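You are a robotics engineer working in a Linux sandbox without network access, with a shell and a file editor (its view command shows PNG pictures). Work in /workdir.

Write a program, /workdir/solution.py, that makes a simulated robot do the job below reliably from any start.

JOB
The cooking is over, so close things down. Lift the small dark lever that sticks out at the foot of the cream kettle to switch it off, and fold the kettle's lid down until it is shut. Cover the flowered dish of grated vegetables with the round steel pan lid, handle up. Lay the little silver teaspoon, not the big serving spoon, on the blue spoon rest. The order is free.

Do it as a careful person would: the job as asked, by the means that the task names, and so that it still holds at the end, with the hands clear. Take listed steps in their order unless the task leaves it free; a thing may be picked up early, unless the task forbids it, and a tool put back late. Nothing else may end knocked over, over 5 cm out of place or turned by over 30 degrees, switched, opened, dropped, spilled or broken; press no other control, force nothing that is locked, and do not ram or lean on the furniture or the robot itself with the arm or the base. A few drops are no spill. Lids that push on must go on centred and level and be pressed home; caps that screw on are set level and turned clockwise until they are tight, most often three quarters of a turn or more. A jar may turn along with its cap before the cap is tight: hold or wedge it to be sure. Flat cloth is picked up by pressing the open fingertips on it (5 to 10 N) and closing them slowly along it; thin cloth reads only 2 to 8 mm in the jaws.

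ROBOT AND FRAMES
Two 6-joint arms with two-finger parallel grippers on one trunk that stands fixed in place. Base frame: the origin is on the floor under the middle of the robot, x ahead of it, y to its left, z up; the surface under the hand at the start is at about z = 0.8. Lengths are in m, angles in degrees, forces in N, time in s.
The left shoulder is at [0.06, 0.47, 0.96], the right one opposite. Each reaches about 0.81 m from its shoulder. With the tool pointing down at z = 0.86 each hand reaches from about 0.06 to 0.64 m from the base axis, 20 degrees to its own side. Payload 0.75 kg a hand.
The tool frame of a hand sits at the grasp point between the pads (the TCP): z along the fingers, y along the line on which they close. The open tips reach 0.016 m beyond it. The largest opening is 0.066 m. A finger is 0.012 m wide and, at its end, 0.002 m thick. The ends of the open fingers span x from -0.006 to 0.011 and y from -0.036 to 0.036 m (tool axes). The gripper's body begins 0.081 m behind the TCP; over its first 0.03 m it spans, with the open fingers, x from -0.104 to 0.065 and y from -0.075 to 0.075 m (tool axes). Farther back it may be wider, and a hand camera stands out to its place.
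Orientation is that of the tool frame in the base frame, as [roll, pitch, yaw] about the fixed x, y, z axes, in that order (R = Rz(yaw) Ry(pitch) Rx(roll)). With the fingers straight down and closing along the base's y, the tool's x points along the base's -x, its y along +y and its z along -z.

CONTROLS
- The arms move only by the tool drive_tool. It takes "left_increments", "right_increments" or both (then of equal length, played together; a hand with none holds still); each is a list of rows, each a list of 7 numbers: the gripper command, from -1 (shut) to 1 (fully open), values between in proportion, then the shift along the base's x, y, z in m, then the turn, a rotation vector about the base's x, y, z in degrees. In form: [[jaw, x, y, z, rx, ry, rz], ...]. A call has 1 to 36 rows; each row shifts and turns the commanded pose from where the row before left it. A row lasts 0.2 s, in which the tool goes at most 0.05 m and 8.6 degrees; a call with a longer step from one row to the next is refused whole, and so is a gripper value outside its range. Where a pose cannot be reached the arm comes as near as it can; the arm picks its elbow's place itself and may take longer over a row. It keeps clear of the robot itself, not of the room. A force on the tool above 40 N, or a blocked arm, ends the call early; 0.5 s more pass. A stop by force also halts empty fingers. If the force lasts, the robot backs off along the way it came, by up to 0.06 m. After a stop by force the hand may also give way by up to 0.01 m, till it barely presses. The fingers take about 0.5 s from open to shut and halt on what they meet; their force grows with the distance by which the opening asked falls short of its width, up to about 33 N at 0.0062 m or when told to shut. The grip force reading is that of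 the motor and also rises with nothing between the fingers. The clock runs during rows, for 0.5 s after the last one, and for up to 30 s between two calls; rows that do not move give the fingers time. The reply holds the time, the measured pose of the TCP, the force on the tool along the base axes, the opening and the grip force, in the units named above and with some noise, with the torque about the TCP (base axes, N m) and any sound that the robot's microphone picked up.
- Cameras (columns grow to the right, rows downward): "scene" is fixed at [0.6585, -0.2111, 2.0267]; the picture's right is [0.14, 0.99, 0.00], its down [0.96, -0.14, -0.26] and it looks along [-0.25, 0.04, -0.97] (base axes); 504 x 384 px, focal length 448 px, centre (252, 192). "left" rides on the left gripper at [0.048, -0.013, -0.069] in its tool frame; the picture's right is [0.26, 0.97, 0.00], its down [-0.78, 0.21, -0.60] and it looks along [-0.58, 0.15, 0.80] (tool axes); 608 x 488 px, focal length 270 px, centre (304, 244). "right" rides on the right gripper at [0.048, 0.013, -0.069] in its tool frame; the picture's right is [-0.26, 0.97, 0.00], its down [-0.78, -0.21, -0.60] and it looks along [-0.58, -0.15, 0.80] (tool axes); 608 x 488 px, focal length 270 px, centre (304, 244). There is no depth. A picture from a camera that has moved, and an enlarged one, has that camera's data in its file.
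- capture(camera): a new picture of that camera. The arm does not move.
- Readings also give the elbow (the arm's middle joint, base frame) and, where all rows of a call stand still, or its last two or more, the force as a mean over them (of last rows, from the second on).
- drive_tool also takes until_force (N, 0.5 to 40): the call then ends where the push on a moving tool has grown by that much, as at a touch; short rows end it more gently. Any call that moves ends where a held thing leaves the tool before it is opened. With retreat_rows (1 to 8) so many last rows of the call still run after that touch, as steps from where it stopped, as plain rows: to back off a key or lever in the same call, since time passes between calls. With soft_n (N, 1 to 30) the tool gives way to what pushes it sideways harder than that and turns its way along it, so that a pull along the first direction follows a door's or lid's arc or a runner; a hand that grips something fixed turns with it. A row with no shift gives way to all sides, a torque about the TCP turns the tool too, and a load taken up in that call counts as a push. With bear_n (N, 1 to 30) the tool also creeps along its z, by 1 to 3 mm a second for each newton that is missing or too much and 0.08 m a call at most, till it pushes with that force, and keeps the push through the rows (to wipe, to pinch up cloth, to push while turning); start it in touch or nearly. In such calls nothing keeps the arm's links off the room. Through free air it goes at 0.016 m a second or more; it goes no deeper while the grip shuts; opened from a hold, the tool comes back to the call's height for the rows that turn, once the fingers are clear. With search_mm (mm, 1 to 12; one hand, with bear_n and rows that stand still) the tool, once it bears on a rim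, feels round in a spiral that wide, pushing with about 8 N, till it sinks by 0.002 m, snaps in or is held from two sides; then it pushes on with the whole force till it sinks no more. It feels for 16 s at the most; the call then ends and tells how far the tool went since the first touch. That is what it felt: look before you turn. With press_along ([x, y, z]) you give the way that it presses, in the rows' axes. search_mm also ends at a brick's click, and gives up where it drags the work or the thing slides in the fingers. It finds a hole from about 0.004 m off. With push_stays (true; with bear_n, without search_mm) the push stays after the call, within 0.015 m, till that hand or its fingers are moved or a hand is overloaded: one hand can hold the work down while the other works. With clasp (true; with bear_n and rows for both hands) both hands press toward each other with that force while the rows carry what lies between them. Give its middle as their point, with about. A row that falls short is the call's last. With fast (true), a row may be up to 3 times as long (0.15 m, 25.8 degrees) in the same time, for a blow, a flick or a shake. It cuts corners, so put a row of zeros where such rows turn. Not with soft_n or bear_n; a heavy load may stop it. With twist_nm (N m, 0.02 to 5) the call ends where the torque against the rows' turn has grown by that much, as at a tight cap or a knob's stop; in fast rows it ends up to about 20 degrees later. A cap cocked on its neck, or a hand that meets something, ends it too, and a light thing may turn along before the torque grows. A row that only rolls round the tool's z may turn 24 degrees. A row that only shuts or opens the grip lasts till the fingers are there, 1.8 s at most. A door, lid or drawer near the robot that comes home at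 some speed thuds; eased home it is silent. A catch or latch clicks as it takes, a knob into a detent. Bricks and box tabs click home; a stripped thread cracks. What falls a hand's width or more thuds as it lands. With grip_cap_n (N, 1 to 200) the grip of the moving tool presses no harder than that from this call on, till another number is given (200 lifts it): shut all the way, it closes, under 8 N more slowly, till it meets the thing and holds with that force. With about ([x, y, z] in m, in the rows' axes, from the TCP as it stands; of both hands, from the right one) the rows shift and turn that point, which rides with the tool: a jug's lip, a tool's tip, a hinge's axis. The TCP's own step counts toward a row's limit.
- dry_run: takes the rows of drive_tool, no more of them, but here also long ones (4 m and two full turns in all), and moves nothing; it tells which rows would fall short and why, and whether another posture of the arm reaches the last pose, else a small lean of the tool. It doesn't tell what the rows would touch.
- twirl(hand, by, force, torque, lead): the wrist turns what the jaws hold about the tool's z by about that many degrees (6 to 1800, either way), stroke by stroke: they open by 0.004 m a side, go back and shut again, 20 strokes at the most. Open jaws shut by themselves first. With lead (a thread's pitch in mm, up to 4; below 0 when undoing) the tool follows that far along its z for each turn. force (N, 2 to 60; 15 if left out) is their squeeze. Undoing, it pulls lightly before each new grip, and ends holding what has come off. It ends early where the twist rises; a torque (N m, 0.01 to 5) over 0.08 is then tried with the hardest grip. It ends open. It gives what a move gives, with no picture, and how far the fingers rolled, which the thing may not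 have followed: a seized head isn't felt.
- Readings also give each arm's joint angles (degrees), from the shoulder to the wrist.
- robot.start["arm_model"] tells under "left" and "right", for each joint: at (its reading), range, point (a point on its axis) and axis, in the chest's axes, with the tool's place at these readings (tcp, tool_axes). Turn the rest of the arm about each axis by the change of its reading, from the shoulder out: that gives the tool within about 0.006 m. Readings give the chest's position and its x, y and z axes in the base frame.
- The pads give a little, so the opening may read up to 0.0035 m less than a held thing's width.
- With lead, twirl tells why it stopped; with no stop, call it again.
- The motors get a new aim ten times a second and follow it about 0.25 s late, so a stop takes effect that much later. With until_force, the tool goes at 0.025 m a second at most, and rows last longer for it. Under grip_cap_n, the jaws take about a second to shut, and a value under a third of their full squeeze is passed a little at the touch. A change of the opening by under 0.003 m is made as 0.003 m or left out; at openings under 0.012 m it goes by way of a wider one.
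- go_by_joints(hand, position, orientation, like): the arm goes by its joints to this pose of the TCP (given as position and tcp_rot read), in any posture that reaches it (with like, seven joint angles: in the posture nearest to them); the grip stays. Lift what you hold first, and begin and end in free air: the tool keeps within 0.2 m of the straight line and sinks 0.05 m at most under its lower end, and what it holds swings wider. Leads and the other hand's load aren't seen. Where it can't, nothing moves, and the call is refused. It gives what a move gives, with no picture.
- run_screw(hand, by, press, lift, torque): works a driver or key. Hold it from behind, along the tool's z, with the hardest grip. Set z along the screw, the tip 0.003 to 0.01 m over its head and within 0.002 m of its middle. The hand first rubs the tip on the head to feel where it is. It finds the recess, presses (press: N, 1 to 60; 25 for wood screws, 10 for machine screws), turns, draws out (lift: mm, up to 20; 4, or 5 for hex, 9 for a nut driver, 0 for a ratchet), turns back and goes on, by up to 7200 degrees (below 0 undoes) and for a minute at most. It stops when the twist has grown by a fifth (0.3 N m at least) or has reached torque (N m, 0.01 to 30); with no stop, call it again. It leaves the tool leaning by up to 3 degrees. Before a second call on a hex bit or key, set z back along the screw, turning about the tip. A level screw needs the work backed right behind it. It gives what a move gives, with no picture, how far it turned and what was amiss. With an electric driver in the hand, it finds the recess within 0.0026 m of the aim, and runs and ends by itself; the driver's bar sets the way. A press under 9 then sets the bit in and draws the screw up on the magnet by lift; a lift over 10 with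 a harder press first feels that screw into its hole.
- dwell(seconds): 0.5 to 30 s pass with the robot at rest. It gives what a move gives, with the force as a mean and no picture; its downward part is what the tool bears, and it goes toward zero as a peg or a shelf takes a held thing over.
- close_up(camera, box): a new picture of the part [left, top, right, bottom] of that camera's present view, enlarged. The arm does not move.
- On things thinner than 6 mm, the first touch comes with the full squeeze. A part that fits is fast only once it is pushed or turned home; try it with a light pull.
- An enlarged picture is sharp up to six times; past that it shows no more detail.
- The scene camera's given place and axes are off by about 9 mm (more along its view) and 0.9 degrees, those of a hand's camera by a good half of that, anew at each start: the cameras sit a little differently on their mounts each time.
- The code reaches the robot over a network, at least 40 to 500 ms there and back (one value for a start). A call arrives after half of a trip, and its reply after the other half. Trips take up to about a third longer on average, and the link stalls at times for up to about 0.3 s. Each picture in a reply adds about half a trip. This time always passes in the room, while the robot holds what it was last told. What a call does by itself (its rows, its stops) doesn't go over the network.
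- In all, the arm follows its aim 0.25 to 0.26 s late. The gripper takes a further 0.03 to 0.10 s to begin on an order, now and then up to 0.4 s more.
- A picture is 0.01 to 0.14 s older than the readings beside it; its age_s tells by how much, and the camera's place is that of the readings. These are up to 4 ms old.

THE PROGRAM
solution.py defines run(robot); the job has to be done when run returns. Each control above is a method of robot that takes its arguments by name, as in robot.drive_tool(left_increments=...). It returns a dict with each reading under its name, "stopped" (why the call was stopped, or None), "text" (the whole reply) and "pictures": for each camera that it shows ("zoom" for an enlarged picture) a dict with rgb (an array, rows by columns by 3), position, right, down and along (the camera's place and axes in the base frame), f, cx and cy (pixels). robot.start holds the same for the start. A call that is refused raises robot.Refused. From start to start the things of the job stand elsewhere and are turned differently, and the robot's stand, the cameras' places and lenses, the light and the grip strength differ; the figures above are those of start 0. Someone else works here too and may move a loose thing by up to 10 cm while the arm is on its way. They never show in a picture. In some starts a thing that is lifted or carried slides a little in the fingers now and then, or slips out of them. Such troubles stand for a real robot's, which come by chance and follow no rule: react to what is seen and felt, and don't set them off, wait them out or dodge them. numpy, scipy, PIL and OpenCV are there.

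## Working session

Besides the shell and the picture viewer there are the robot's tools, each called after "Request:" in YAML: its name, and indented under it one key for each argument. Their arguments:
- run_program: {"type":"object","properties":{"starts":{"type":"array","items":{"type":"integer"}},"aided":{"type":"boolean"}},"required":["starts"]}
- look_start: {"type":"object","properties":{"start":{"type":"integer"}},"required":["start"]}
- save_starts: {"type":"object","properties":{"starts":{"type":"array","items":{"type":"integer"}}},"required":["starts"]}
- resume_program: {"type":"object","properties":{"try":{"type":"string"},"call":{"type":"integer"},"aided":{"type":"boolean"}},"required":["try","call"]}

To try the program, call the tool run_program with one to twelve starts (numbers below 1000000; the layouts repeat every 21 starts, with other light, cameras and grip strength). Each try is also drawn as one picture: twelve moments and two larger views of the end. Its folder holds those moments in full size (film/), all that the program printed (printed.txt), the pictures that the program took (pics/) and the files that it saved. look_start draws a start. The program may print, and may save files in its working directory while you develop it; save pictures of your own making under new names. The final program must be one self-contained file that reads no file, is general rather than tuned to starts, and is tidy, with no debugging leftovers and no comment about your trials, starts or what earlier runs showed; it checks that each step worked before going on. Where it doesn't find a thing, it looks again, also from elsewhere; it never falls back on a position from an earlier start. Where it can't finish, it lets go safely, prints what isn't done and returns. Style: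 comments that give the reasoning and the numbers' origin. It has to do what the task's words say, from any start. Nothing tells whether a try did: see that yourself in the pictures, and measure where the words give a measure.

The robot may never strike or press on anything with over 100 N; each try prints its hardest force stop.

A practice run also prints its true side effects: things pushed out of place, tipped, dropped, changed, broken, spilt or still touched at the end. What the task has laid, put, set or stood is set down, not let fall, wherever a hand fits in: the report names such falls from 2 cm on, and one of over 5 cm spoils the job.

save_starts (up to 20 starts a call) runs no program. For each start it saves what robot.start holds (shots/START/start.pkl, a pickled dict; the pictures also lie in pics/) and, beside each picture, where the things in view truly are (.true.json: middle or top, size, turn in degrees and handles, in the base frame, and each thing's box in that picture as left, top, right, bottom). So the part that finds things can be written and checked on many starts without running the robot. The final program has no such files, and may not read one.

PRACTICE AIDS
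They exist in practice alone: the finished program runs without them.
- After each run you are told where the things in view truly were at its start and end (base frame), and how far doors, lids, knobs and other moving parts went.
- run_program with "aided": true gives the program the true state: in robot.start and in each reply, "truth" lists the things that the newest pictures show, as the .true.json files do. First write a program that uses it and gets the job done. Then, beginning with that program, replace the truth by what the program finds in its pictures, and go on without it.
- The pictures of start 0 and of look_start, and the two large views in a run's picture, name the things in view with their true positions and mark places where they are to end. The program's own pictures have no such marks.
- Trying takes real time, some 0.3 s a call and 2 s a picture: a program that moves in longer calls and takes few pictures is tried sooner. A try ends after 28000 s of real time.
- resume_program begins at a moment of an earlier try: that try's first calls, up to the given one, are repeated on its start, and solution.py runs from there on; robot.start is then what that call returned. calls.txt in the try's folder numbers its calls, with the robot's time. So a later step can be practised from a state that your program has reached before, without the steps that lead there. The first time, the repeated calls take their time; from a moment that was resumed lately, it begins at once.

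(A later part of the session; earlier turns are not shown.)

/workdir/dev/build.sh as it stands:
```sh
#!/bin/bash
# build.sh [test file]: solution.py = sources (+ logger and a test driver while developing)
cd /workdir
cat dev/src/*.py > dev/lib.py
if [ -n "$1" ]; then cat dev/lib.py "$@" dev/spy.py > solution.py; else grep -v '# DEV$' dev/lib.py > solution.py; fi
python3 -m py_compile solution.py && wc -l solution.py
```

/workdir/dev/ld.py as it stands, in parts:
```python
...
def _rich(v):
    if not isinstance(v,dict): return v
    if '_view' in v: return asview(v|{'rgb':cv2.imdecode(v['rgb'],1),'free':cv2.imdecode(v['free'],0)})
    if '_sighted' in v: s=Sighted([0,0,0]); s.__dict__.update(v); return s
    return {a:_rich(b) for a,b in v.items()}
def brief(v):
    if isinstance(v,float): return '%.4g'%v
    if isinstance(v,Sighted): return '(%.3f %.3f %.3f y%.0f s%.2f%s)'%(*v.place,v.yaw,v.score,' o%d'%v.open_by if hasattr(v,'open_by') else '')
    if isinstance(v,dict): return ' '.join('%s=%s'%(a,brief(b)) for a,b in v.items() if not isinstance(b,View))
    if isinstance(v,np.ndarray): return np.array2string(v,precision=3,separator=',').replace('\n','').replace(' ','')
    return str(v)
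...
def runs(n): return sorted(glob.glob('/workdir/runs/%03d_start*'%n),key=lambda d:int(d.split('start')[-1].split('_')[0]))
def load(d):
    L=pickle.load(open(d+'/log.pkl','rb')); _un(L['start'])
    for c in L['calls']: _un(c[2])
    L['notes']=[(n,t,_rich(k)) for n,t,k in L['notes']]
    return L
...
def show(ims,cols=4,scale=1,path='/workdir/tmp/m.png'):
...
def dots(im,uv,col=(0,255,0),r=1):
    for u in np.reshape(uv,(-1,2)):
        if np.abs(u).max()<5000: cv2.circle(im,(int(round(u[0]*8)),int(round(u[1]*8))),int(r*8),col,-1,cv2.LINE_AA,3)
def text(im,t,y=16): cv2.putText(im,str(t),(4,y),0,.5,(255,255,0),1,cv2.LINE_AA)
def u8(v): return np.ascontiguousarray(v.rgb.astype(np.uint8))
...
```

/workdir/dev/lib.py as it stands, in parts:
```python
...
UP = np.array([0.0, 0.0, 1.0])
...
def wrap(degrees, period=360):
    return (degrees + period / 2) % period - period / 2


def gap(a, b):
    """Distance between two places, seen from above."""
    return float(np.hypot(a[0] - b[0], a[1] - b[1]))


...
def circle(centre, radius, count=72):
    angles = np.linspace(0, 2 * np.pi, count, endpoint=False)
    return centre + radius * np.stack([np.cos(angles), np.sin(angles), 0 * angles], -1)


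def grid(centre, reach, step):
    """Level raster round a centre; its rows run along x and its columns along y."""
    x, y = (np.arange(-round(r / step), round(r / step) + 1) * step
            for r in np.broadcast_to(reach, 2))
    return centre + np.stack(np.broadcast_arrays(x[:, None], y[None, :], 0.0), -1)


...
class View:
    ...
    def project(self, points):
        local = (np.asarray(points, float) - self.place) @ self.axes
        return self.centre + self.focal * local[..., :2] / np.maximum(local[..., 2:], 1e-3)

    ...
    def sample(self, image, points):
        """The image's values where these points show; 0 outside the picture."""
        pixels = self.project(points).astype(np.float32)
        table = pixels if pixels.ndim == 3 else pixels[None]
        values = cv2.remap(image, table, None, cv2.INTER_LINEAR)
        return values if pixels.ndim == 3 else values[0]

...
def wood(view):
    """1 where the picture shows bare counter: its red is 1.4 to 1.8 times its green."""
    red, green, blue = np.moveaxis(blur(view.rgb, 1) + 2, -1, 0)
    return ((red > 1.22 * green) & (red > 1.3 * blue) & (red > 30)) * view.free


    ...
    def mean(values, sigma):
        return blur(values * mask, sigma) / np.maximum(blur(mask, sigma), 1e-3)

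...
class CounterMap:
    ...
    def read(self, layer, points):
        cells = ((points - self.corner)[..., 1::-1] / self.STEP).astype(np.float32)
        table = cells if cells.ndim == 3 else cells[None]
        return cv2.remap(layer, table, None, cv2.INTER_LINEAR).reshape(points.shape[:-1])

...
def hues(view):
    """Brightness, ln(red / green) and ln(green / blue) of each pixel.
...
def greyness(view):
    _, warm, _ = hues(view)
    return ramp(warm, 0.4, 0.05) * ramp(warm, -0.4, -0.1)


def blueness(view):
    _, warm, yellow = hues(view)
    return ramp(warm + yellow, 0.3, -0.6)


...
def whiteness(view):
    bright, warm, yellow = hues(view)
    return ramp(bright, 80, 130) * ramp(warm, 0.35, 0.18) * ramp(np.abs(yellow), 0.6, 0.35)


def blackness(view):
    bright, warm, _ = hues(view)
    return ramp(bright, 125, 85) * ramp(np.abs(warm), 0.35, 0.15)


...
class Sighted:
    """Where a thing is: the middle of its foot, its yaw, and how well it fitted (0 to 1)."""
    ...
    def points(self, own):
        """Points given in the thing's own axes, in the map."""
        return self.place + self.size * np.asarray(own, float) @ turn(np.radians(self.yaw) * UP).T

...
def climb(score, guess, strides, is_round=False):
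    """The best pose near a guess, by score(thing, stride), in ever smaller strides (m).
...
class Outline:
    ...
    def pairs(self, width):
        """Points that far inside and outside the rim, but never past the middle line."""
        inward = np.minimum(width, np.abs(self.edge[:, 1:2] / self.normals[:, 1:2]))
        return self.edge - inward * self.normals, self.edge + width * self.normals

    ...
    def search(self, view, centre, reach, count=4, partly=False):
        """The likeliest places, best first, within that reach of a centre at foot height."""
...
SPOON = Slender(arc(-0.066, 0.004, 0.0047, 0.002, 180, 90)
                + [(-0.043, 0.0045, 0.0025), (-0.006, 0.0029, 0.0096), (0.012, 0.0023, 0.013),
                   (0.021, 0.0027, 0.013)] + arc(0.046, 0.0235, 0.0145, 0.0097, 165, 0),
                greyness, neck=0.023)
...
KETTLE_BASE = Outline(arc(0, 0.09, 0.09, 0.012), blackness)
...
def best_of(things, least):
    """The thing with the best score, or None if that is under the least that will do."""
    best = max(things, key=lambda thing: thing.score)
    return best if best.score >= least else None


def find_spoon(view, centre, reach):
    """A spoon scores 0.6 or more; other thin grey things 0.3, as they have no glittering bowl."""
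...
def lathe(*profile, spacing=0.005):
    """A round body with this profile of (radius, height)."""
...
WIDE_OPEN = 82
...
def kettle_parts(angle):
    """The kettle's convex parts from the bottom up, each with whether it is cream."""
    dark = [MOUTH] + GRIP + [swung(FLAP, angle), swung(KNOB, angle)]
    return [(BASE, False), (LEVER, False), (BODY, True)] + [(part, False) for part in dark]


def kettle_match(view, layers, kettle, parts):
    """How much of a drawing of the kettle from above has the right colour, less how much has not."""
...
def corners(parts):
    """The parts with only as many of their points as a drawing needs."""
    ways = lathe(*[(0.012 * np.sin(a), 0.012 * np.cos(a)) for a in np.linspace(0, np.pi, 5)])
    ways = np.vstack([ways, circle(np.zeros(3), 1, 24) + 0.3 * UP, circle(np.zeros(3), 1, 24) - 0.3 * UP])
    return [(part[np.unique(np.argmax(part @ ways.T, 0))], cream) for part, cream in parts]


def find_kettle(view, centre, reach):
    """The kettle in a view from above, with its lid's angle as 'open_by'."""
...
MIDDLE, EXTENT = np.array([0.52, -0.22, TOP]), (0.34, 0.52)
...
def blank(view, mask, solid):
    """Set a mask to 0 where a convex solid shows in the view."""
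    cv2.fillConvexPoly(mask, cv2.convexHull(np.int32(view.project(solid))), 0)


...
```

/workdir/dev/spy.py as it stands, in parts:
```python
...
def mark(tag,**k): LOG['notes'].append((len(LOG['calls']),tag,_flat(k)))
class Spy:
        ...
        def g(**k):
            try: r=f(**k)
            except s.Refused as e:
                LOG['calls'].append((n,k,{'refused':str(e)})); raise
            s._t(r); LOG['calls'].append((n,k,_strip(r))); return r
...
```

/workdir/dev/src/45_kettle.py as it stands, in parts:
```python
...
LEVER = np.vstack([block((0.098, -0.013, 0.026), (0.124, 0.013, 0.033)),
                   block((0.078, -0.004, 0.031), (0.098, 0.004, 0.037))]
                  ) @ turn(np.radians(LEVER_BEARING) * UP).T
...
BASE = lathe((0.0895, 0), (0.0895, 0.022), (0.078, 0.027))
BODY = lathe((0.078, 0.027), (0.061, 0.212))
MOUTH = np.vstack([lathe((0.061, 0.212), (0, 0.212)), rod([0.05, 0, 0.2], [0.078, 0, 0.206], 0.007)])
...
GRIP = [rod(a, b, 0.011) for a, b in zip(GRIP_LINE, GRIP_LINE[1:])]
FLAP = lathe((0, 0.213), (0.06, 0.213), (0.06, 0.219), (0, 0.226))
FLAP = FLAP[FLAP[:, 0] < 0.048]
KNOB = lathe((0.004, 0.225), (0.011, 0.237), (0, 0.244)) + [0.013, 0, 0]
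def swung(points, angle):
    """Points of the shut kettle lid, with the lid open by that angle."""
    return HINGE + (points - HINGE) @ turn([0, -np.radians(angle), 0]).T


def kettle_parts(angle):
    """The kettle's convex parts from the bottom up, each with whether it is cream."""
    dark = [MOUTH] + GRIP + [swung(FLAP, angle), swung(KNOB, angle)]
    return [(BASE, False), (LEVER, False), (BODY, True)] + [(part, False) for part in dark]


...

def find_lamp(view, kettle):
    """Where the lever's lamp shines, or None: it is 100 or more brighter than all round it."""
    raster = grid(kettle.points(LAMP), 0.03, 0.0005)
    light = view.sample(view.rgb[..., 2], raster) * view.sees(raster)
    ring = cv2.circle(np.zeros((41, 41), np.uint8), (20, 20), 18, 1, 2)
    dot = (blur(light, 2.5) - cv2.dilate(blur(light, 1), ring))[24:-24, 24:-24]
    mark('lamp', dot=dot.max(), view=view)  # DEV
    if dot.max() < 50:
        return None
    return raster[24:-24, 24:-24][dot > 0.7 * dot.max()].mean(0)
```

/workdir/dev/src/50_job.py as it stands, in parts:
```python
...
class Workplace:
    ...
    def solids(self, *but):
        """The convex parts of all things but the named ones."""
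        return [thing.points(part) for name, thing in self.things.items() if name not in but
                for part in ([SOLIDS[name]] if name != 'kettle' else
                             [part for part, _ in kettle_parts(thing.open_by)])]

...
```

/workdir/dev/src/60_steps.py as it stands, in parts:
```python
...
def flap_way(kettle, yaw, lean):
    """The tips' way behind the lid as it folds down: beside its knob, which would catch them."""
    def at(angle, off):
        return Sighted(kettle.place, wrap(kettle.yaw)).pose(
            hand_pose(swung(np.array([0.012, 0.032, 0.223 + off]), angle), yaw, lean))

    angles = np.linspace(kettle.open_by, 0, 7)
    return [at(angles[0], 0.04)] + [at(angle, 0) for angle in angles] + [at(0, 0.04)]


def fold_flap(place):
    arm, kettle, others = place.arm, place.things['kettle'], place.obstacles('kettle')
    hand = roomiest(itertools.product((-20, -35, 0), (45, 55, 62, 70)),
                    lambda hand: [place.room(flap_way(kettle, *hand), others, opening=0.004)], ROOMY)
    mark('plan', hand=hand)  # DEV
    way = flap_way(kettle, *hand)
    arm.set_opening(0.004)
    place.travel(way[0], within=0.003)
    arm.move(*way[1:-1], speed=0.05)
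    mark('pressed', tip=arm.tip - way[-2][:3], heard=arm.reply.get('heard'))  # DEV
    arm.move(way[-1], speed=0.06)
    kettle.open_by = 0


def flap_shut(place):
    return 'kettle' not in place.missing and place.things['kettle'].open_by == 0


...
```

View /workdir/tmp/m.png

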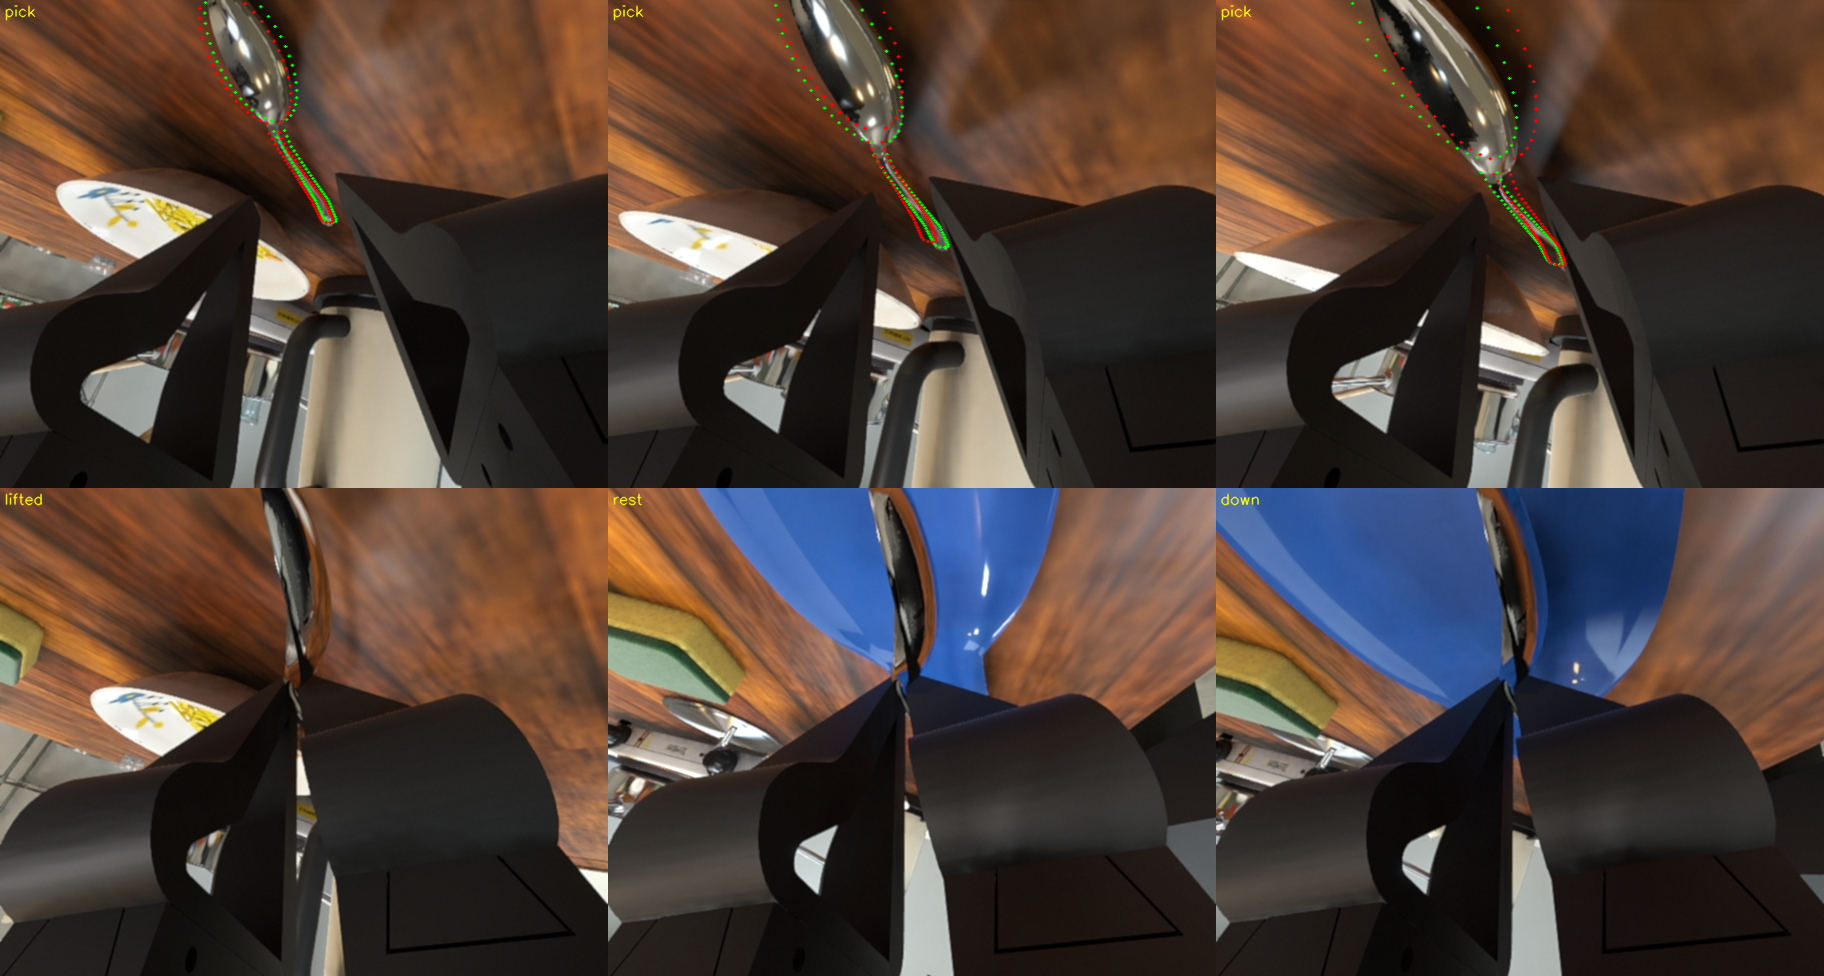

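```bash
cd /workdir; nproc; cat > tmp/sp.py <<'E'
import sys; sys.path.insert(0,'dev')
from ld import *
from multiprocessing import Pool
cv2.setNumThreads(1)
def job(d):
    L=load(d); out=[]; prev=None
    for n,t,k in L['notes']:
        if t=='survey':
            view=k['view']; sp=k['things']['spoon']
            if prev is not None and gap(prev,sp.place)<0.005: continue
            prev=sp.place
            got=[]; ob=lib.best_of
            lib.best_of=lambda th,l:(got.extend(th),None)[1]
            find_spoon(view,MIDDLE,EXTENT); lib.best_of=ob
            got.sort(key=lambda g:-g.score)
            f=[g for g in got if gap(g.place,got[0].place)>0.04]
            out.append('%s %d %s | %s'%(d[-11:],n,brief(got[0]),brief(f[0]) if f else ''))
    P=[(k['name'][0],round(k['score'],2),round(1e3*gap(k['d'],[0,0]),1),round(k['yaw'],1)) for n,t,k in L['notes'] if t=='pick']
    out.append('     '+' '.join('%s%.2f/%.0f/%.0f'%p for p in P))
    return '\n'.join(out)
with Pool(4) as p:
    for o in p.map(job,runs(12)+runs(13)): print(o)
E
python3 tmp/sp.py
```

```text
2
/012_start0 8 (0.279 -0.194 0.800 y238 s0.69) | (0.572 -0.483 0.800 y262 s0.34)
/012_start0 29 (0.356 -0.179 0.800 y250 s0.68) | (0.572 -0.483 0.800 y262 s0.34)
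     s0.07/6/-1 l0.87/0/0 l0.83/1/0 l0.78/0/0
/012_start5 8 (0.217 -0.135 0.800 y279 s0.75) | (0.511 0.240 0.800 y127 s0.53)
/012_start5 43 (0.295 -0.383 0.800 y120 s0.84) | (0.511 0.240 0.800 y127 s0.53)
     s0.90/2/-0 s0.85/4/-0 s0.83/6/1 l0.80/2/0 l0.70/1/0 l0.64/1/0
/012_start7 8 (0.314 -0.087 0.800 y69 s0.64) | (0.706 0.248 0.800 y316 s0.43)
/012_start7 42 (0.349 -0.353 0.800 y49 s0.88) | (0.706 0.247 0.800 y316 s0.43)
     s0.76/1/0 s0.79/0/-0 s0.79/1/-0 l0.82/1/0 l0.76/2/0 l0.71/0/0
012_start11 8 (0.337 -0.181 0.800 y153 s0.64) | (0.708 0.289 0.800 y281 s0.33)
012_start11 29 (0.380 -0.225 0.800 y152 s0.66) | (0.708 0.290 0.800 y281 s0.33)
012_start11 58 (0.332 -0.376 0.800 y262 s0.67) | (0.708 0.290 0.800 y281 s0.33)
     s0.03/25/-24 s0.85/1/0 s0.87/1/-0 s0.87/0/-0 l0.79/0/0 l0.74/1/0 l0.66/2/0
012_start18 11 (0.284 -0.149 0.800 y53 s0.66) | (0.681 0.186 0.800 y312 s0.50)
012_start18 48 (0.270 -0.368 0.800 y99 s0.86) | (0.644 0.275 0.800 y280 s0.33)
     s0.80/1/0 s0.81/1/-0 s0.80/0/-0 l0.88/0/0 l0.84/3/0 l0.77/0/0
012_start19 8 (0.284 -0.066 0.800 y102 s0.66) | (0.675 0.264 0.800 y313 s0.39)
012_start19 46 (0.351 -0.403 0.800 y172 s0.86) | (0.545 0.280 0.800 y124 s0.20)
     s0.81/1/0 s0.75/0/0 s0.74/1/-0 l0.82/1/0 l0.76/1/0 l0.70/0/0
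/013_start0 8 (0.279 -0.194 0.800 y237 s0.69) | (0.572 -0.483 0.800 y262 s0.34)
/013_start0 29 (0.353 -0.200 0.800 y243 s0.48) | (0.572 -0.483 0.800 y262 s0.34)
/013_start0 57 (0.337 -0.421 0.800 y263 s0.77) | (0.573 -0.484 0.800 y262 s0.34)
     s0.06/2/-1 s0.62/3/0 s0.59/6/-5 s0.36/3/-2 l0.82/1/0 l0.76/0/0 l0.72/1/0
/013_start1 6 (0.296 -0.040 0.800 y277 s0.72) | (0.568 -0.389 0.800 y262 s0.40)
/013_start1 39 (0.365 -0.369 0.800 y135 s0.84) | (0.569 -0.389 0.800 y262 s0.41)
     s0.84/1/-0 s0.81/0/0 s0.83/0/-0 l0.73/1/0 l0.73/0/0 l0.67/1/0
/013_start2 8 (0.280 -0.052 0.800 y111 s0.58) | (0.548 0.300 0.800 y119 s0.49)
     s0.78/2/0 s0.74/2/0 s0.73/0/0
/013_start3 11 (0.316 -0.168 0.800 y262 s0.68) | (0.747 0.204 0.800 y313 s0.53)
/013_start3 52 (0.431 -0.408 0.800 y79 s0.88) | (0.747 0.204 0.800 y313 s0.52)
     s0.86/0/0 s0.85/1/0 s0.84/0/-0 l0.76/2/0 l0.67/2/0 l0.53/0/0
/013_start5 8 (0.217 -0.135 0.800 y278 s0.75) | (0.511 0.240 0.800 y127 s0.53)
/013_start5 44 (0.297 -0.389 0.800 y121 s0.85) | (0.511 0.240 0.800 y127 s0.54)
     s0.91/2/-0 s0.92/0/-0 s0.87/0/0 l0.78/1/0 l0.72/2/0 l0.65/0/0
/013_start6 8 (0.298 -0.131 0.800 y62 s0.65) | (0.563 0.218 0.800 y316 s0.46)
/013_start6 29 (0.310 -0.187 0.800 y60 s0.67) | (0.564 0.217 0.800 y315 s0.46)
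/013_start6 57 (0.354 -0.423 0.800 y67 s0.80) | (0.584 -0.447 0.800 y261 s0.39)
     s0.62/43/-3 s0.73/2/0 s0.75/0/0 s0.73/1/0 l0.82/1/0 l0.77/0/0 l0.70/0/0
/013_start8 8 (0.294 -0.100 0.800 y238 s0.69) | (0.694 -0.435 0.800 y277 s0.19)
/013_start8 45 (0.350 -0.350 0.800 y350 s0.85) | (0.694 -0.435 0.800 y277 s0.19)
     s0.81/0/1 s0.82/1/-0 s0.81/2/2 l0.72/2/0 l0.63/3/0 l0.48/1/0
/013_start9 11 (0.250 0.002 0.800 y96 s0.71) | (0.355 0.131 0.800 y258 s0.47)
/013_start9 53 (0.343 -0.249 0.800 y176 s0.85) | (0.573 -0.388 0.800 y261 s0.31)
     s0.79/1/-0 s0.81/1/0 s0.81/0/0 l0.73/2/0 l0.69/1/0 l0.58/2/0 l0.89/0/0 l0.87/0/0 l0.80/0/0
013_start10 11 (0.290 -0.238 0.800 y142 s0.65) | (0.363 0.032 0.800 y259 s0.46)
013_start10 37 (0.313 -0.307 0.800 y141 s0.72) | (0.363 0.032 0.800 y259 s0.46)
013_start10 68 (0.330 -0.400 0.800 y184 s0.89) | (0.575 -0.492 0.800 y261 s0.30)
     s0.81/1/-0 s0.03/31/14 s0.85/3/0 s0.87/0/-1 s0.87/1/-2 l0.86/2/0 l0.83/1/0 l0.76/1/0 l0.90/1/0 l0.90/0/0 l0.84/0/0
013_start12 6 (0.329 -0.171 0.800 y284 s0.76) | (0.585 -0.471 0.800 y263 s0.26)
013_start12 42 (0.401 -0.474 0.800 y279 s0.77) | (0.711 -0.494 0.800 y92 s0.23)
     s0.81/1/-0 s0.78/1/0 s0.80/0/-0 l0.81/2/0 l0.78/0/0 l0.73/0/0
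013_start13 6 (0.265 -0.179 0.800 y270 s0.76) | 
013_start13 40 (0.300 -0.453 0.800 y233 s0.88) | (0.561 -0.467 0.800 y261 s0.36)
     s0.87/2/0 s0.79/0/-0 s0.76/1/0 l0.84/2/0 l0.77/0/0 l0.71/2/0
013_start14 8 (0.306 -0.131 0.800 y273 s0.63) | (0.553 0.237 0.800 y126 s0.52)
013_start14 44 (0.316 -0.375 0.800 y245 s0.65) | (0.553 0.238 0.800 y126 s0.52)
     s0.85/2/0 s0.81/1/-0 s0.85/1/-0 l0.79/1/0 l0.77/2/0 l0.70/1/0
```

```bash
cd /workdir; cat > tmp/sp2.py <<'E'
import sys; sys.path.insert(0,'dev')
from ld import *
from multiprocessing import Pool
cv2.setNumThreads(1)
def job(d):
    L=load(d); out=[]; prev=None
    for n,t,k in L['notes']:
        if t=='survey':
            view=k['view']; sp=k['things']['spoon']
            if prev is not None and gap(prev,sp.place)<0.005: continue
            prev=sp.place
            got=[]; ob=lib.best_of
            lib.best_of=lambda th,l:(got.extend(th),None)[1]
            find_spoon(view,MIDDLE,EXTENT); lib.best_of=ob
            got.sort(key=lambda g:-g.score)
            f=[g for g in got if gap(g.place,got[0].place)>0.04]
            ground=np.maximum(wood(view),blueness(view)).astype(np.float32)
            for tag,g in [('T',got[0])]+[('F',x) for x in f if x.score>0.3]:
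                sur=np.mean([view.sample(ground,g.points(SPOON.pairs(w)[1])).mean() for w in (0.005,0.008,0.011,0.014)])
                R=g.points(grid(np.array([0,0,0.005]),(0.09,0.035),0.001)); im=view.sample(view.rgb,R)
                out.append((tag,g.score,sur,im,d[-9:],g.place))
    return out
with Pool(2) as p: O=sum(p.map(job,runs(12)+runs(13)),[])
pickle.dump(O,open('tmp/sp2.pkl','wb'))
T=sorted([o for o in O if o[0]=='T'],key=lambda o:o[1]*o[2]); F=sorted([o for o in O if o[0]=='F'],key=lambda o:-o[1]*o[2])
ims=[]
for o in T[:18]+F[:36]:
    im=np.ascontiguousarray(cv2.resize(o[3],None,fx=1.4,fy=1.4).clip(0,255).astype(np.uint8)); text(im,'%s %.2f'%(o[0],o[1])); text(im,'%.2f'%o[2],34); ims.append(im)
show(ims,18,1)
E
python3 tmp/sp2.py
```

```text
(no output)
```

View /workdir/tmp/m.png

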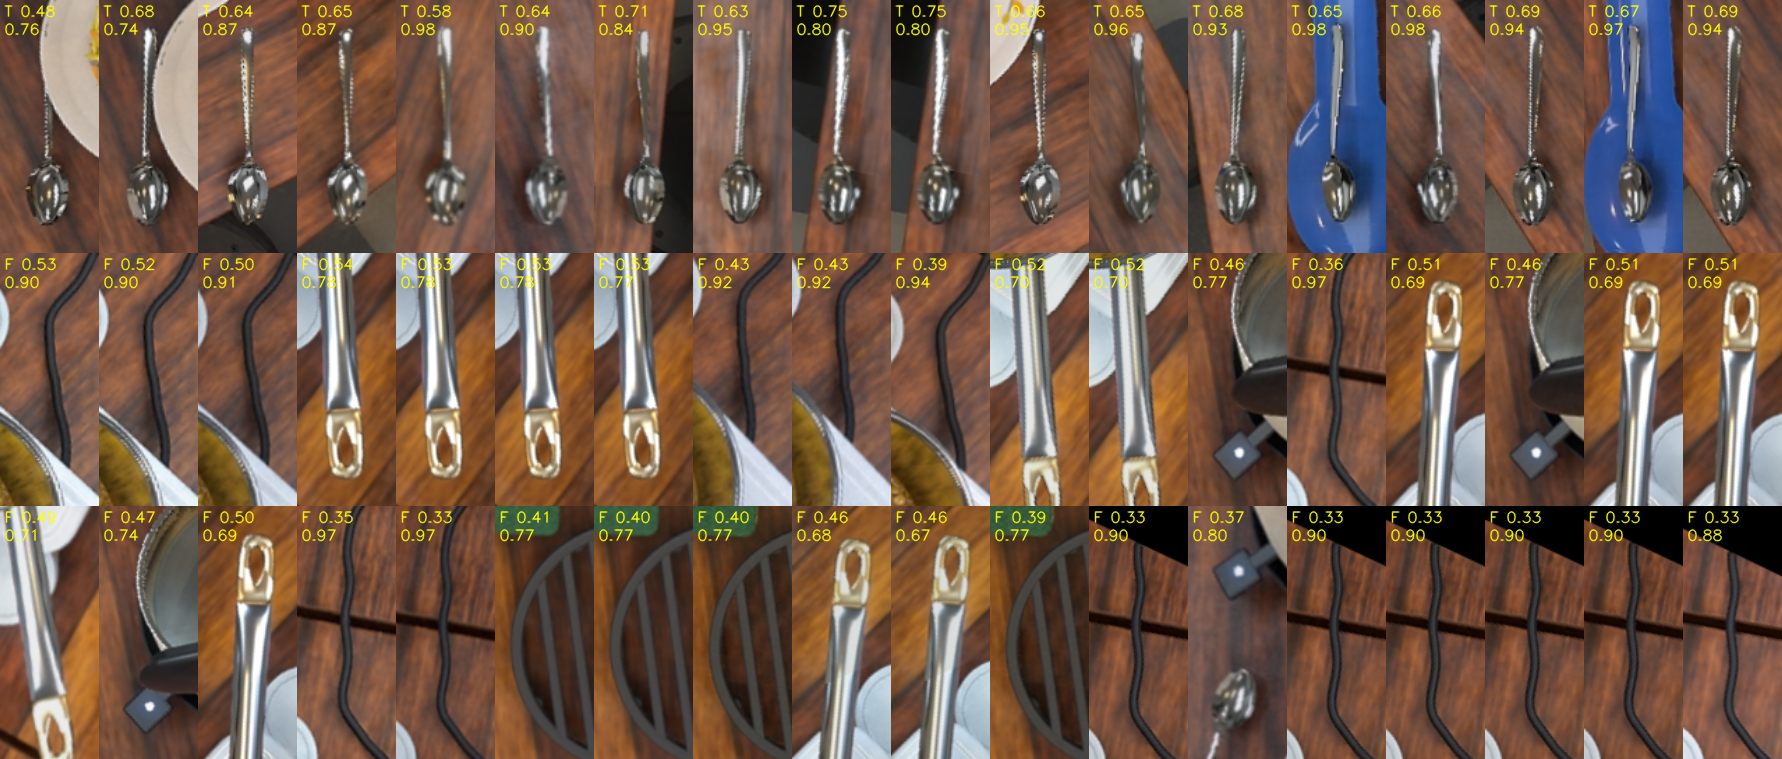

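```bash
cd /workdir; cat > tmp/kt.py <<'E'
import sys; sys.path.insert(0,'dev')
from ld import *
from multiprocessing import Pool
cv2.setNumThreads(1)
shapes = {angle: corners(kettle_parts(angle)) for angle in (0, 10, 20, 40, 60, WIDE_OPEN)}
def job(d):
    L=load(d); out=[]; S=[k for n,t,k in L['notes'] if t=='survey']; ims=[]
    for i,k in enumerate(S):
        view=k['view']; ke=k['things']['kettle']
        layers = (2 * np.dstack([blackness(view), whiteness(view)]) - 1)*view.free[...,None]
        sc=[kettle_match(view,layers,ke,p) for p in shapes.values()]
        out.append('o%d '%ke.open_by+'/'.join('%.0f'%(100*s) for s in sc))
        c=view.project(ke.points([0,0,0.12])).astype(int); sl=np.s_[max(c[1]-150,0):c[1]+150,max(c[0]-170,0):c[0]+150]
        ims.append((max(sc),u8(view)[sl],(np.dstack([layers[sl],layers[sl][...,:1]*0])*127+127)))
    v=copy.deepcopy(S[0]['view']); blank(v,v.free,np.vstack([S[0]['things']['kettle'].points(p*1.3) for p,_ in kettle_parts(82)]))
    f=find_kettle(v,MIDDLE,EXTENT)
    return d[-9:]+' '+' | '.join(out)+'  false %.2f'%f.score,ims
with Pool(2) as p: O=p.map(job,runs(12)+runs(13))
for o in O: print(o[0])
I=sorted(sum([o[1] for o in O],[]),key=lambda i:i[0])[:6]
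show([i[1] for i in I]+[i[2] for i in I],6,1)
E
python3 tmp/kt.py
```

```text
12_start0 o82 78/77/77/77/79/82 | o82 79/78/77/77/80/83 | o82 78/77/76/76/79/82 | o82 74/73/72/72/75/78 | o82 61/60/60/60/63/68 | o82 68/67/67/67/69/72 | o82 65/64/63/64/67/72 | o82 61/60/60/60/62/65 | o0 79/78/77/75/74/73 | o0 80/79/78/76/75/74  false 0.33
12_start5 o82 78/77/76/76/78/82 | o82 70/69/68/68/70/74 | o82 65/64/63/63/65/69 | o82 65/64/63/63/67/72 | o82 70/69/68/68/71/75 | o82 70/69/68/69/72/77 | o82 64/63/62/62/64/68 | o82 71/69/69/69/71/76 | o0 84/82/81/79/78/78 | o0 83/82/81/79/78/78  false -0.16
12_start7 o82 86/85/84/84/87/90 | o82 87/85/84/84/87/91 | o82 76/75/74/74/77/81 | o0 80/79/77/75/74/73 | o0 80/78/77/75/74/72  false -0.23
2_start11 o82 57/57/56/57/59/62 | o82 58/57/57/58/60/63 | o82 40/39/38/40/42/46 | o82 39/38/38/39/41/45 | o0 60/60/59/58/56/53 | o0 61/60/59/58/56/54  false 0.06
2_start18 o82 78/76/75/76/78/81 | o82 74/73/72/72/75/78 | o82 72/71/70/70/73/75 | o0 76/75/74/72/72/70 | o0 76/75/73/72/71/70  false -0.28
2_start19 o82 72/71/70/70/72/75 | o82 72/70/69/70/72/75 | o82 67/65/64/64/67/70 | o0 76/74/73/72/72/69 | o0 75/73/72/71/71/68  false -0.16
13_start0 o82 78/77/76/77/79/82 | o82 79/78/77/77/80/83 | o82 70/69/69/69/71/74 | o82 61/60/59/60/62/66 | o0 80/78/77/75/74/73 | o0 79/78/77/75/74/73  false 0.33
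13_start1 o82 61/60/60/60/62/65 | o82 43/42/42/42/44/47 | o82 39/39/38/39/40/43 | o0 63/62/62/61/59/59 | o0 63/62/62/61/59/59  false 0.05
13_start2 o82 82/81/79/79/81/84  false 0.06
13_start3 o82 80/78/78/78/80/84 | o82 73/72/71/72/74/78 | o82 72/71/70/71/73/77 | o0 78/76/75/74/73/71 | o0 77/76/75/74/73/71  false 0.12
13_start5 o82 78/77/76/76/78/82 | o82 74/73/72/72/74/78 | o82 72/70/70/69/71/75 | o0 80/78/77/75/75/74 | o0 80/79/77/75/75/74  false -0.16
13_start6 o82 72/71/70/70/73/76 | o82 72/71/70/71/73/77 | o82 60/59/58/58/61/65 | o82 62/61/60/61/63/67 | o0 74/72/71/70/69/69 | o0 74/73/71/70/69/69  false 0.13
13_start8 o82 62/61/61/61/64/67 | o82 50/49/48/49/52/55 | o82 41/40/39/40/43/44 | o0 72/71/70/69/67/65 | o0 73/72/71/70/67/65  false 0.26
13_start9 o82 48/48/48/49/51/54 | o82 28/27/27/29/30/34 | o82 18/17/18/19/21/24 | o0 55/55/54/53/50/47 | o0 56/55/55/53/51/48 | o0 55/55/54/52/50/47  false -0.48
3_start10 o82 55/54/54/56/58/58 | o82 54/53/53/55/57/57 | o82 25/24/24/26/28/28 | o82 38/37/37/39/42/42 | o0 65/64/64/62/59/55 | o0 65/64/64/62/59/55 | o0 65/64/64/62/59/55  false 0.25
3_start12 o60 50/50/49/51/51/49 | o60 27/26/26/28/29/27 | o40 26/25/25/26/26/23 | o0 51/51/50/48/46/43 | o0 52/51/51/49/46/43  false 0.20
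3_start13 o60 60/60/60/61/61/60 | o60 48/47/47/48/49/47 | o60 30/30/30/31/32/32 | o0 64/64/63/62/59/58 | o0 64/64/63/62/59/58  false 0.00
3_start14 o82 78/77/76/76/78/82 | o82 75/73/72/72/75/79 | o82 68/67/66/66/69/74 | o0 68/66/64/62/61/61 | o0 67/66/64/62/61/61  false 0.00
```

View /workdir/tmp/m.png

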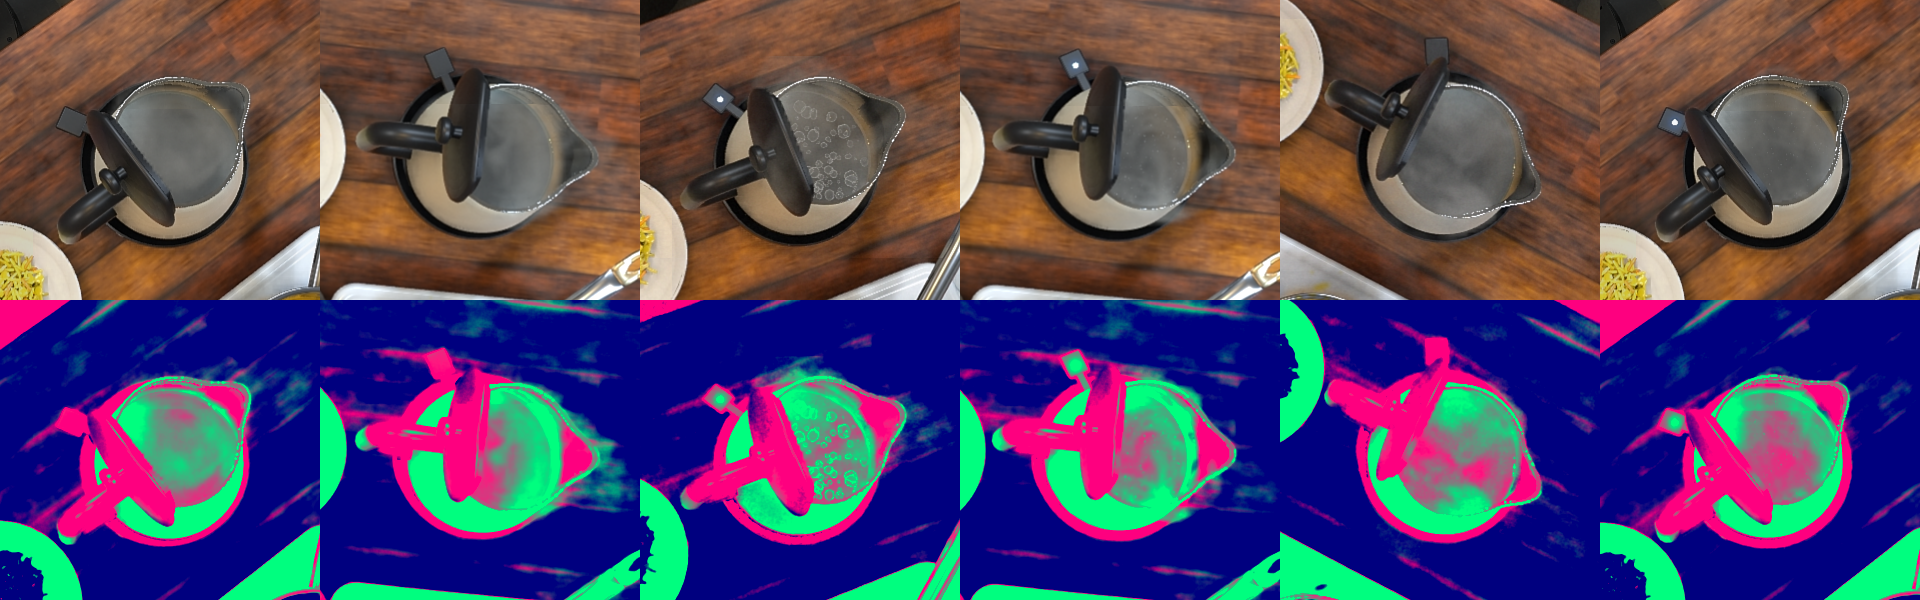

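```bash
cd /workdir; cat > tmp/kc.py <<'E'
# cache all survey views
import sys; sys.path.insert(0,'dev')
from ld import *
O=[]
for d in runs(12)+runs(13):
    L=pickle.load(open(d+'/log.pkl','rb'))
    T={t['name']:t for t in L['start']['truth']}
    shut=False
    for n,t,k in L['notes']:
        if t=='pressed': shut=True
        if t=='survey': O.append(dict(d=d[-11:],n=n,shut=shut,k=k))
pickle.dump(O,open('tmp/surveys.pkl','wb')); print(len(O))
E
python3 tmp/kc.py; cat > tmp/k2.py <<'E'
import sys; sys.path.insert(0,'dev')
from ld import *; from ld import _rich
O=pickle.load(open('tmp/surveys.pkl','rb')); R=[]
for o in O:
    k=_rich(o['k']); v=k['view']; ke=k['things']['kettle']; b=hues(v)[0]
    mouth=ke.points(np.vstack([circle(np.array([0.01,0,0.218]),r,40) for r in (0.02,0.028,0.036)]))
    grip=ke.points(np.linspace((-0.12,0,0.185),(-0.09,0,0.207),20))
    m=v.sample(b,mouth); g=v.sample(b,grip)
    c=v.project(ke.points([-0.02,0,0.17])).astype(int); sl=np.s_[max(c[1]-130,0):c[1]+130,max(c[0]-130,0):c[0]+130]
    im=u8(v); dots(im,v.project(mouth),r=0.6); dots(im,v.project(grip),r=0.6)
    R.append((o['shut'],np.median(m),np.median(g),np.percentile(m,75),im[sl]))
A=sorted([r for r in R if not r[0]],key=lambda r:r[1]); B=sorted([r for r in R if r[0]],key=lambda r:-r[1])
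print([(int(r[1]),int(r[2])) for r in A]); print([(int(r[1]),int(r[2])) for r in B])
show([r[4] for r in A[:7]+B[:7]+B[-7:]],7,1)
E
python3 tmp/k2.py
```

```text
102
[(36, 73), (39, 71), (46, 68), (47, 66), (53, 64), (60, 68), (64, 60), (66, 66), (71, 68), (73, 67), (74, 72), (76, 64), (76, 68), (76, 64), (77, 62), (77, 61), (77, 64), (78, 60), (78, 62), (78, 62), (79, 69), (80, 65), (80, 53), (82, 65), (83, 70), (83, 64), (83, 79), (83, 80), (85, 74), (86, 78), (87, 76), (87, 79), (87, 70), (88, 64), (88, 62), (90, 82), (93, 45), (93, 85), (94, 64), (94, 62), (95, 65), (95, 64), (97, 62), (97, 61), (97, 80), (97, 61), (99, 65), (99, 73), (99, 65), (100, 75), (100, 71), (100, 81), (100, 64), (100, 64), (102, 70), (103, 79), (103, 77), (103, 60), (104, 73), (105, 60), (107, 82), (108, 82), (111, 85), (112, 81), (114, 79), (115, 75)]
[(83, 89), (82, 89), (78, 87), (78, 88), (78, 86), (76, 78), (75, 77), (75, 81), (75, 83), (74, 50), (74, 51), (73, 75), (73, 76), (71, 83), (71, 86), (71, 76), (71, 71), (71, 82), (70, 75), (70, 79), (70, 79), (69, 75), (68, 68), (67, 70), (67, 68), (67, 77), (66, 70), (66, 69), (65, 70), (65, 71), (64, 80), (64, 69), (63, 76), (63, 72), (63, 79), (63, 72)]
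```

View /workdir/tmp/m.png

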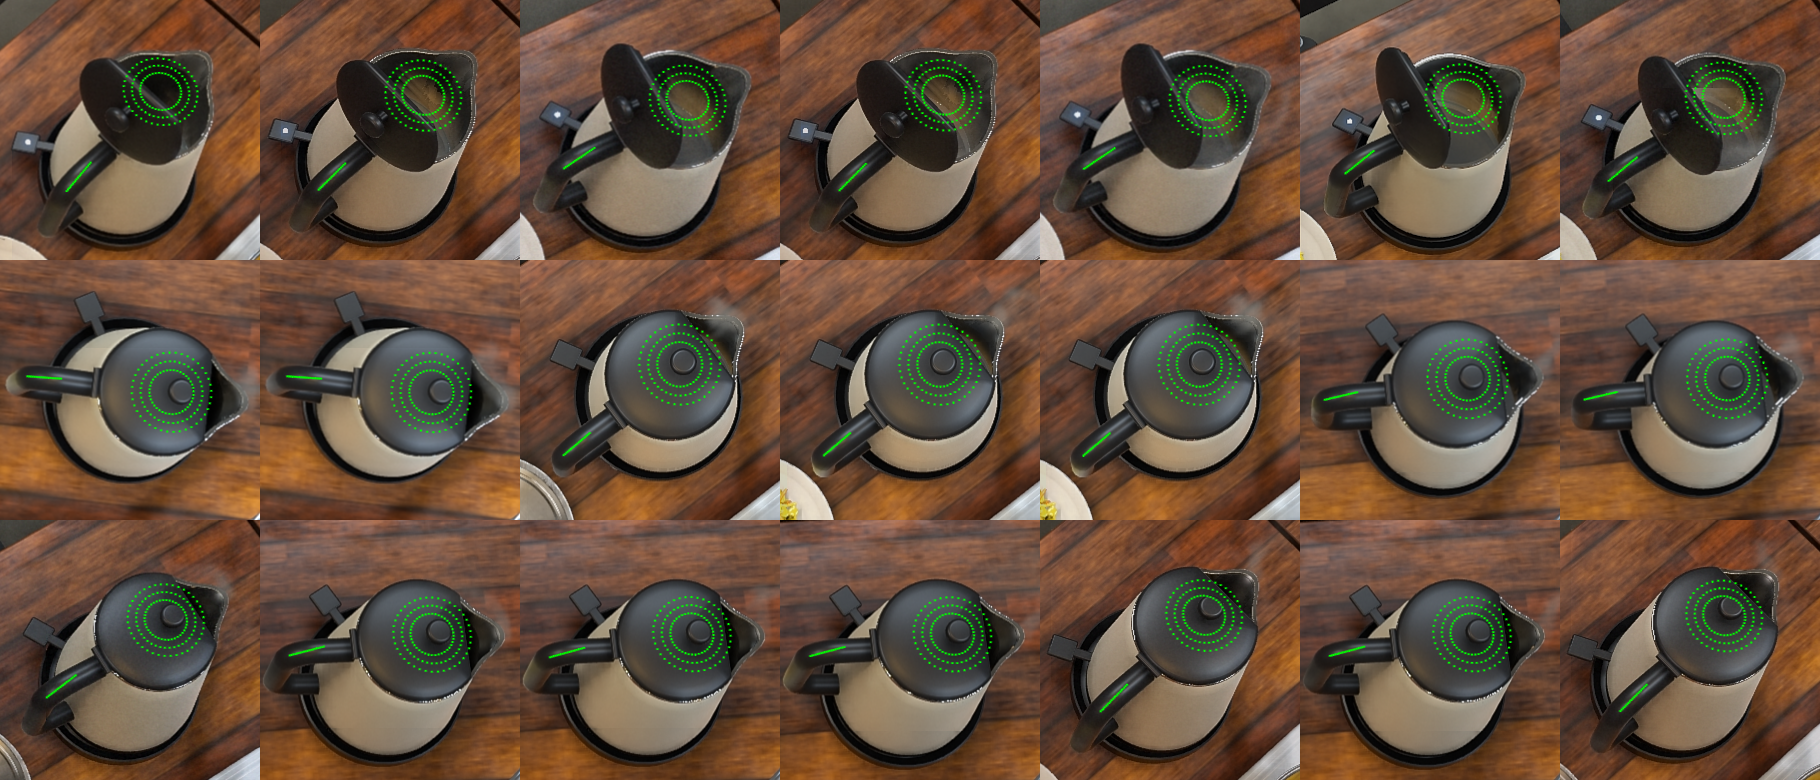

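```bash
cd /workdir; python3 - <<'E'
def sub(f,a,b,n=1):
    s=open(f).read(); assert s.count(a)>=1,(f,a); open(f,'w').write(s.replace(a,b) if n==0 else s.replace(a,b,n))
f='dev/src/45_kettle.py'
s=open(f).read()
a=s.index('def kettle_parts'); b=s.index('def find_lamp')
s=s[:a]+'''def kettle_parts(is_open):
    """The kettle's convex parts from the bottom up, each with its colour.

    The mouth is black, steel or white with steam, so any grey will do there.
    """
    black, cream, grey = np.eye(3)
    lid = [(swung(part, WIDE_OPEN * is_open), black if is_open else grey) for part in (FLAP, KNOB)]
    return ([(BASE, black), (LEVER, black), (BODY, cream), (MOUTH, grey)]
            + [(part, black) for part in GRIP] + lid)


def kettle_match(view, layers, kettle, parts):
    """How much of a drawing of the kettle from above has the right colour, less how much has not."""
    hulls = [(view.project(kettle.points(part)), colour) for part, colour in parts]
    every = np.vstack([hull for hull, _ in hulls])
    low = np.clip(np.int32(every.min(0)) - 1, 0, np.array(layers.shape[1::-1]) - 2)
    high = np.maximum(np.int32(every.max(0)), low) + 2
    window = layers[low[1]:high[1], low[0]:high[0]]
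    drawing = np.zeros(window.shape, np.uint8)
    for hull, colour in hulls:
        cv2.fillConvexPoly(drawing, cv2.convexHull(np.int32(16 * (hull - low))), colour, shift=4)
    # A kettle covers about 0.035 m2 of the counter.
    full = 0.035 * (view.focal / np.linalg.norm(view.place - kettle.place)) ** 2
    return float(np.sum(drawing * window)) / full


def corners(parts):
    """The parts with only as many of their points as a drawing needs."""
    ways = lathe(*[(0.012 * np.sin(a), 0.012 * np.cos(a)) for a in np.linspace(0, np.pi, 5)])
    ways = np.vstack([ways, circle(0.3 * UP, 1, 24), circle(-0.3 * UP, 1, 24)])
    return [(part[np.unique(np.argmax(part @ ways.T, 0))], colour) for part, colour in parts]


def knob_shows(view, kettle):
    """Whether the lid's knob is where the shut lid has it: a dark ring round a lighter top."""
    light = np.log(view.rgb.max(-1) + 15)
    rings = np.array([circle(np.zeros(3), radius, 24) for radius in (0.006, 0.011, 0.0125, 0.018)])
    depths = []
    for place in grid(kettle.points([0.013, 0, 0.237]), 0.008, 0.001).reshape(-1, 3):
        top, *ring, lid = view.sample(light, place + rings)
        depths.append(np.mean(np.tanh((np.minimum(top, lid) - np.min(ring, 0)) / 0.15)))
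    mark('knob', depth=max(depths))  # DEV
    return max(depths) > 0.4


def find_kettle(view, centre, reach):
    """The kettle in a view from above; 'is_open' tells of its lid, which rests wide open or shut."""
    layers = 2 * np.dstack([blackness(view), whiteness(view), greyness(view)]) - 1
    layers *= view.free[..., None] * np.float32([1, 1, 0.5])
    guesses = [Sighted(base.place, yaw) for base in KETTLE_BASE.search(view, centre, reach, 5)
               for yaw in range(0, 360, 12)]
    for is_open in (False, True):
        match = functools.partial(kettle_match, view, layers, parts=corners(kettle_parts(is_open)))
        kettle = climb(lambda thing, _: match(thing), max(guesses, key=match), (0.008, 0.003))
        kettle.score, kettle.is_open = match(kettle), is_open
        if is_open or knob_shows(view, kettle):
            return best_of([kettle], 0.0)


'''+s[b:]
open(f,'w').write(s)
sub('dev/src/50_job.py','kettle_parts(thing.open_by)','kettle_parts(thing.is_open)')
sub('dev/src/60_steps.py','np.linspace(kettle.open_by, 0, 7)','np.linspace(WIDE_OPEN, 0, 7)')
sub('dev/src/60_steps.py','    kettle.open_by = 0\n','    kettle.is_open = False\n')
sub('dev/src/60_steps.py',"place.things['kettle'].open_by == 0","not place.things['kettle'].is_open")
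sub('dev/ld.py',"' o%d'%v.open_by if hasattr(v,'open_by')","' o%d'%v.is_open if hasattr(v,'is_open')")
sub('dev/ld.py',"s.__dict__.update(v); return s","s.__dict__.update(v); 'open_by' in v and setattr(s,'is_open',v['open_by']>0); return s")
E
dev/build.sh dev/t_0.py; cat > tmp/k3.py <<'E'
import sys; sys.path.insert(0,'dev')
from ld import *; from ld import _rich
from multiprocessing import Pool
cv2.setNumThreads(1)
O=pickle.load(open('tmp/surveys.pkl','rb'))
def job(o):
    k=_rich(o['k']); v=k['view']; ke=k['things']['kettle']; M=[]
    lib.mark=lambda t,**k:M.append(k['depth'])
    t=time.time(); f=find_kettle(v,MIDDLE,EXTENT); t=time.time()-t
    fs=None
    if o['n']<12:
        v=copy.deepcopy(v); blank(v,v.free,np.vstack([ke.points(p*1.3) for p,_ in kettle_parts(True)]))
        g=find_kettle(v,MIDDLE,EXTENT); fs=g.score if g else 0
    return o['d'],o['n'],o['shut'],f.is_open,f.score,M[0],gap(f.place,ke.place),wrap(f.yaw-ke.yaw),fs,t,f.yaw
with Pool(2) as p: R=p.map(job,O)
for sh in (False,True):
    r=[x for x in R if x[2]==sh]; print('shut',sh,'wrong',sum(x[3]==sh for x in r))
    print(' score',np.sort([x[4] for x in r]).round(2)[[0,1,2,3,-1]],'knob',np.sort([x[5] for x in r]).round(2)[[0,1,2,3,-4,-3,-2,-1]],'gap',np.sort([x[6] for x in r])[-4:],'yaw',np.sort([x[10] for x in r]).round(1)[[0,1,2,-3,-2,-1]])
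print('false',sorted(round(x[8],2) for x in R if x[8] is not None)); print(np.mean([x[9] for x in R]))
E
python3 tmp/k3.py
```

```text
1641 solution.py
shut False wrong 0
 score [0.53 0.53 0.54 0.54 0.84] knob [-0.22 -0.22 -0.21 -0.21  0.14  0.16  0.16  0.34] gap [0.0014 0.0014 0.0025 0.0048] yaw [88.1 89.  89.1 92.3 92.4 92.4]
shut True wrong 0
 score [0.51 0.51 0.51 0.52 0.71] knob [0.55 0.59 0.62 0.65 0.98 0.99 0.99 0.99] gap [0.0008 0.0008 0.0009 0.001 ] yaw [88.2 88.3 88.7 91.8 92.4 92.5]
false [0, 0, 0, 0, np.float64(0.05), np.float64(0.05), np.float64(0.06), np.float64(0.1), np.float64(0.11), np.float64(0.12), np.float64(0.12), np.float64(0.13), np.float64(0.13), np.float64(0.22), np.float64(0.22), np.float64(0.23), np.float64(0.26), np.float64(0.4)]
0.9298505619460461
```

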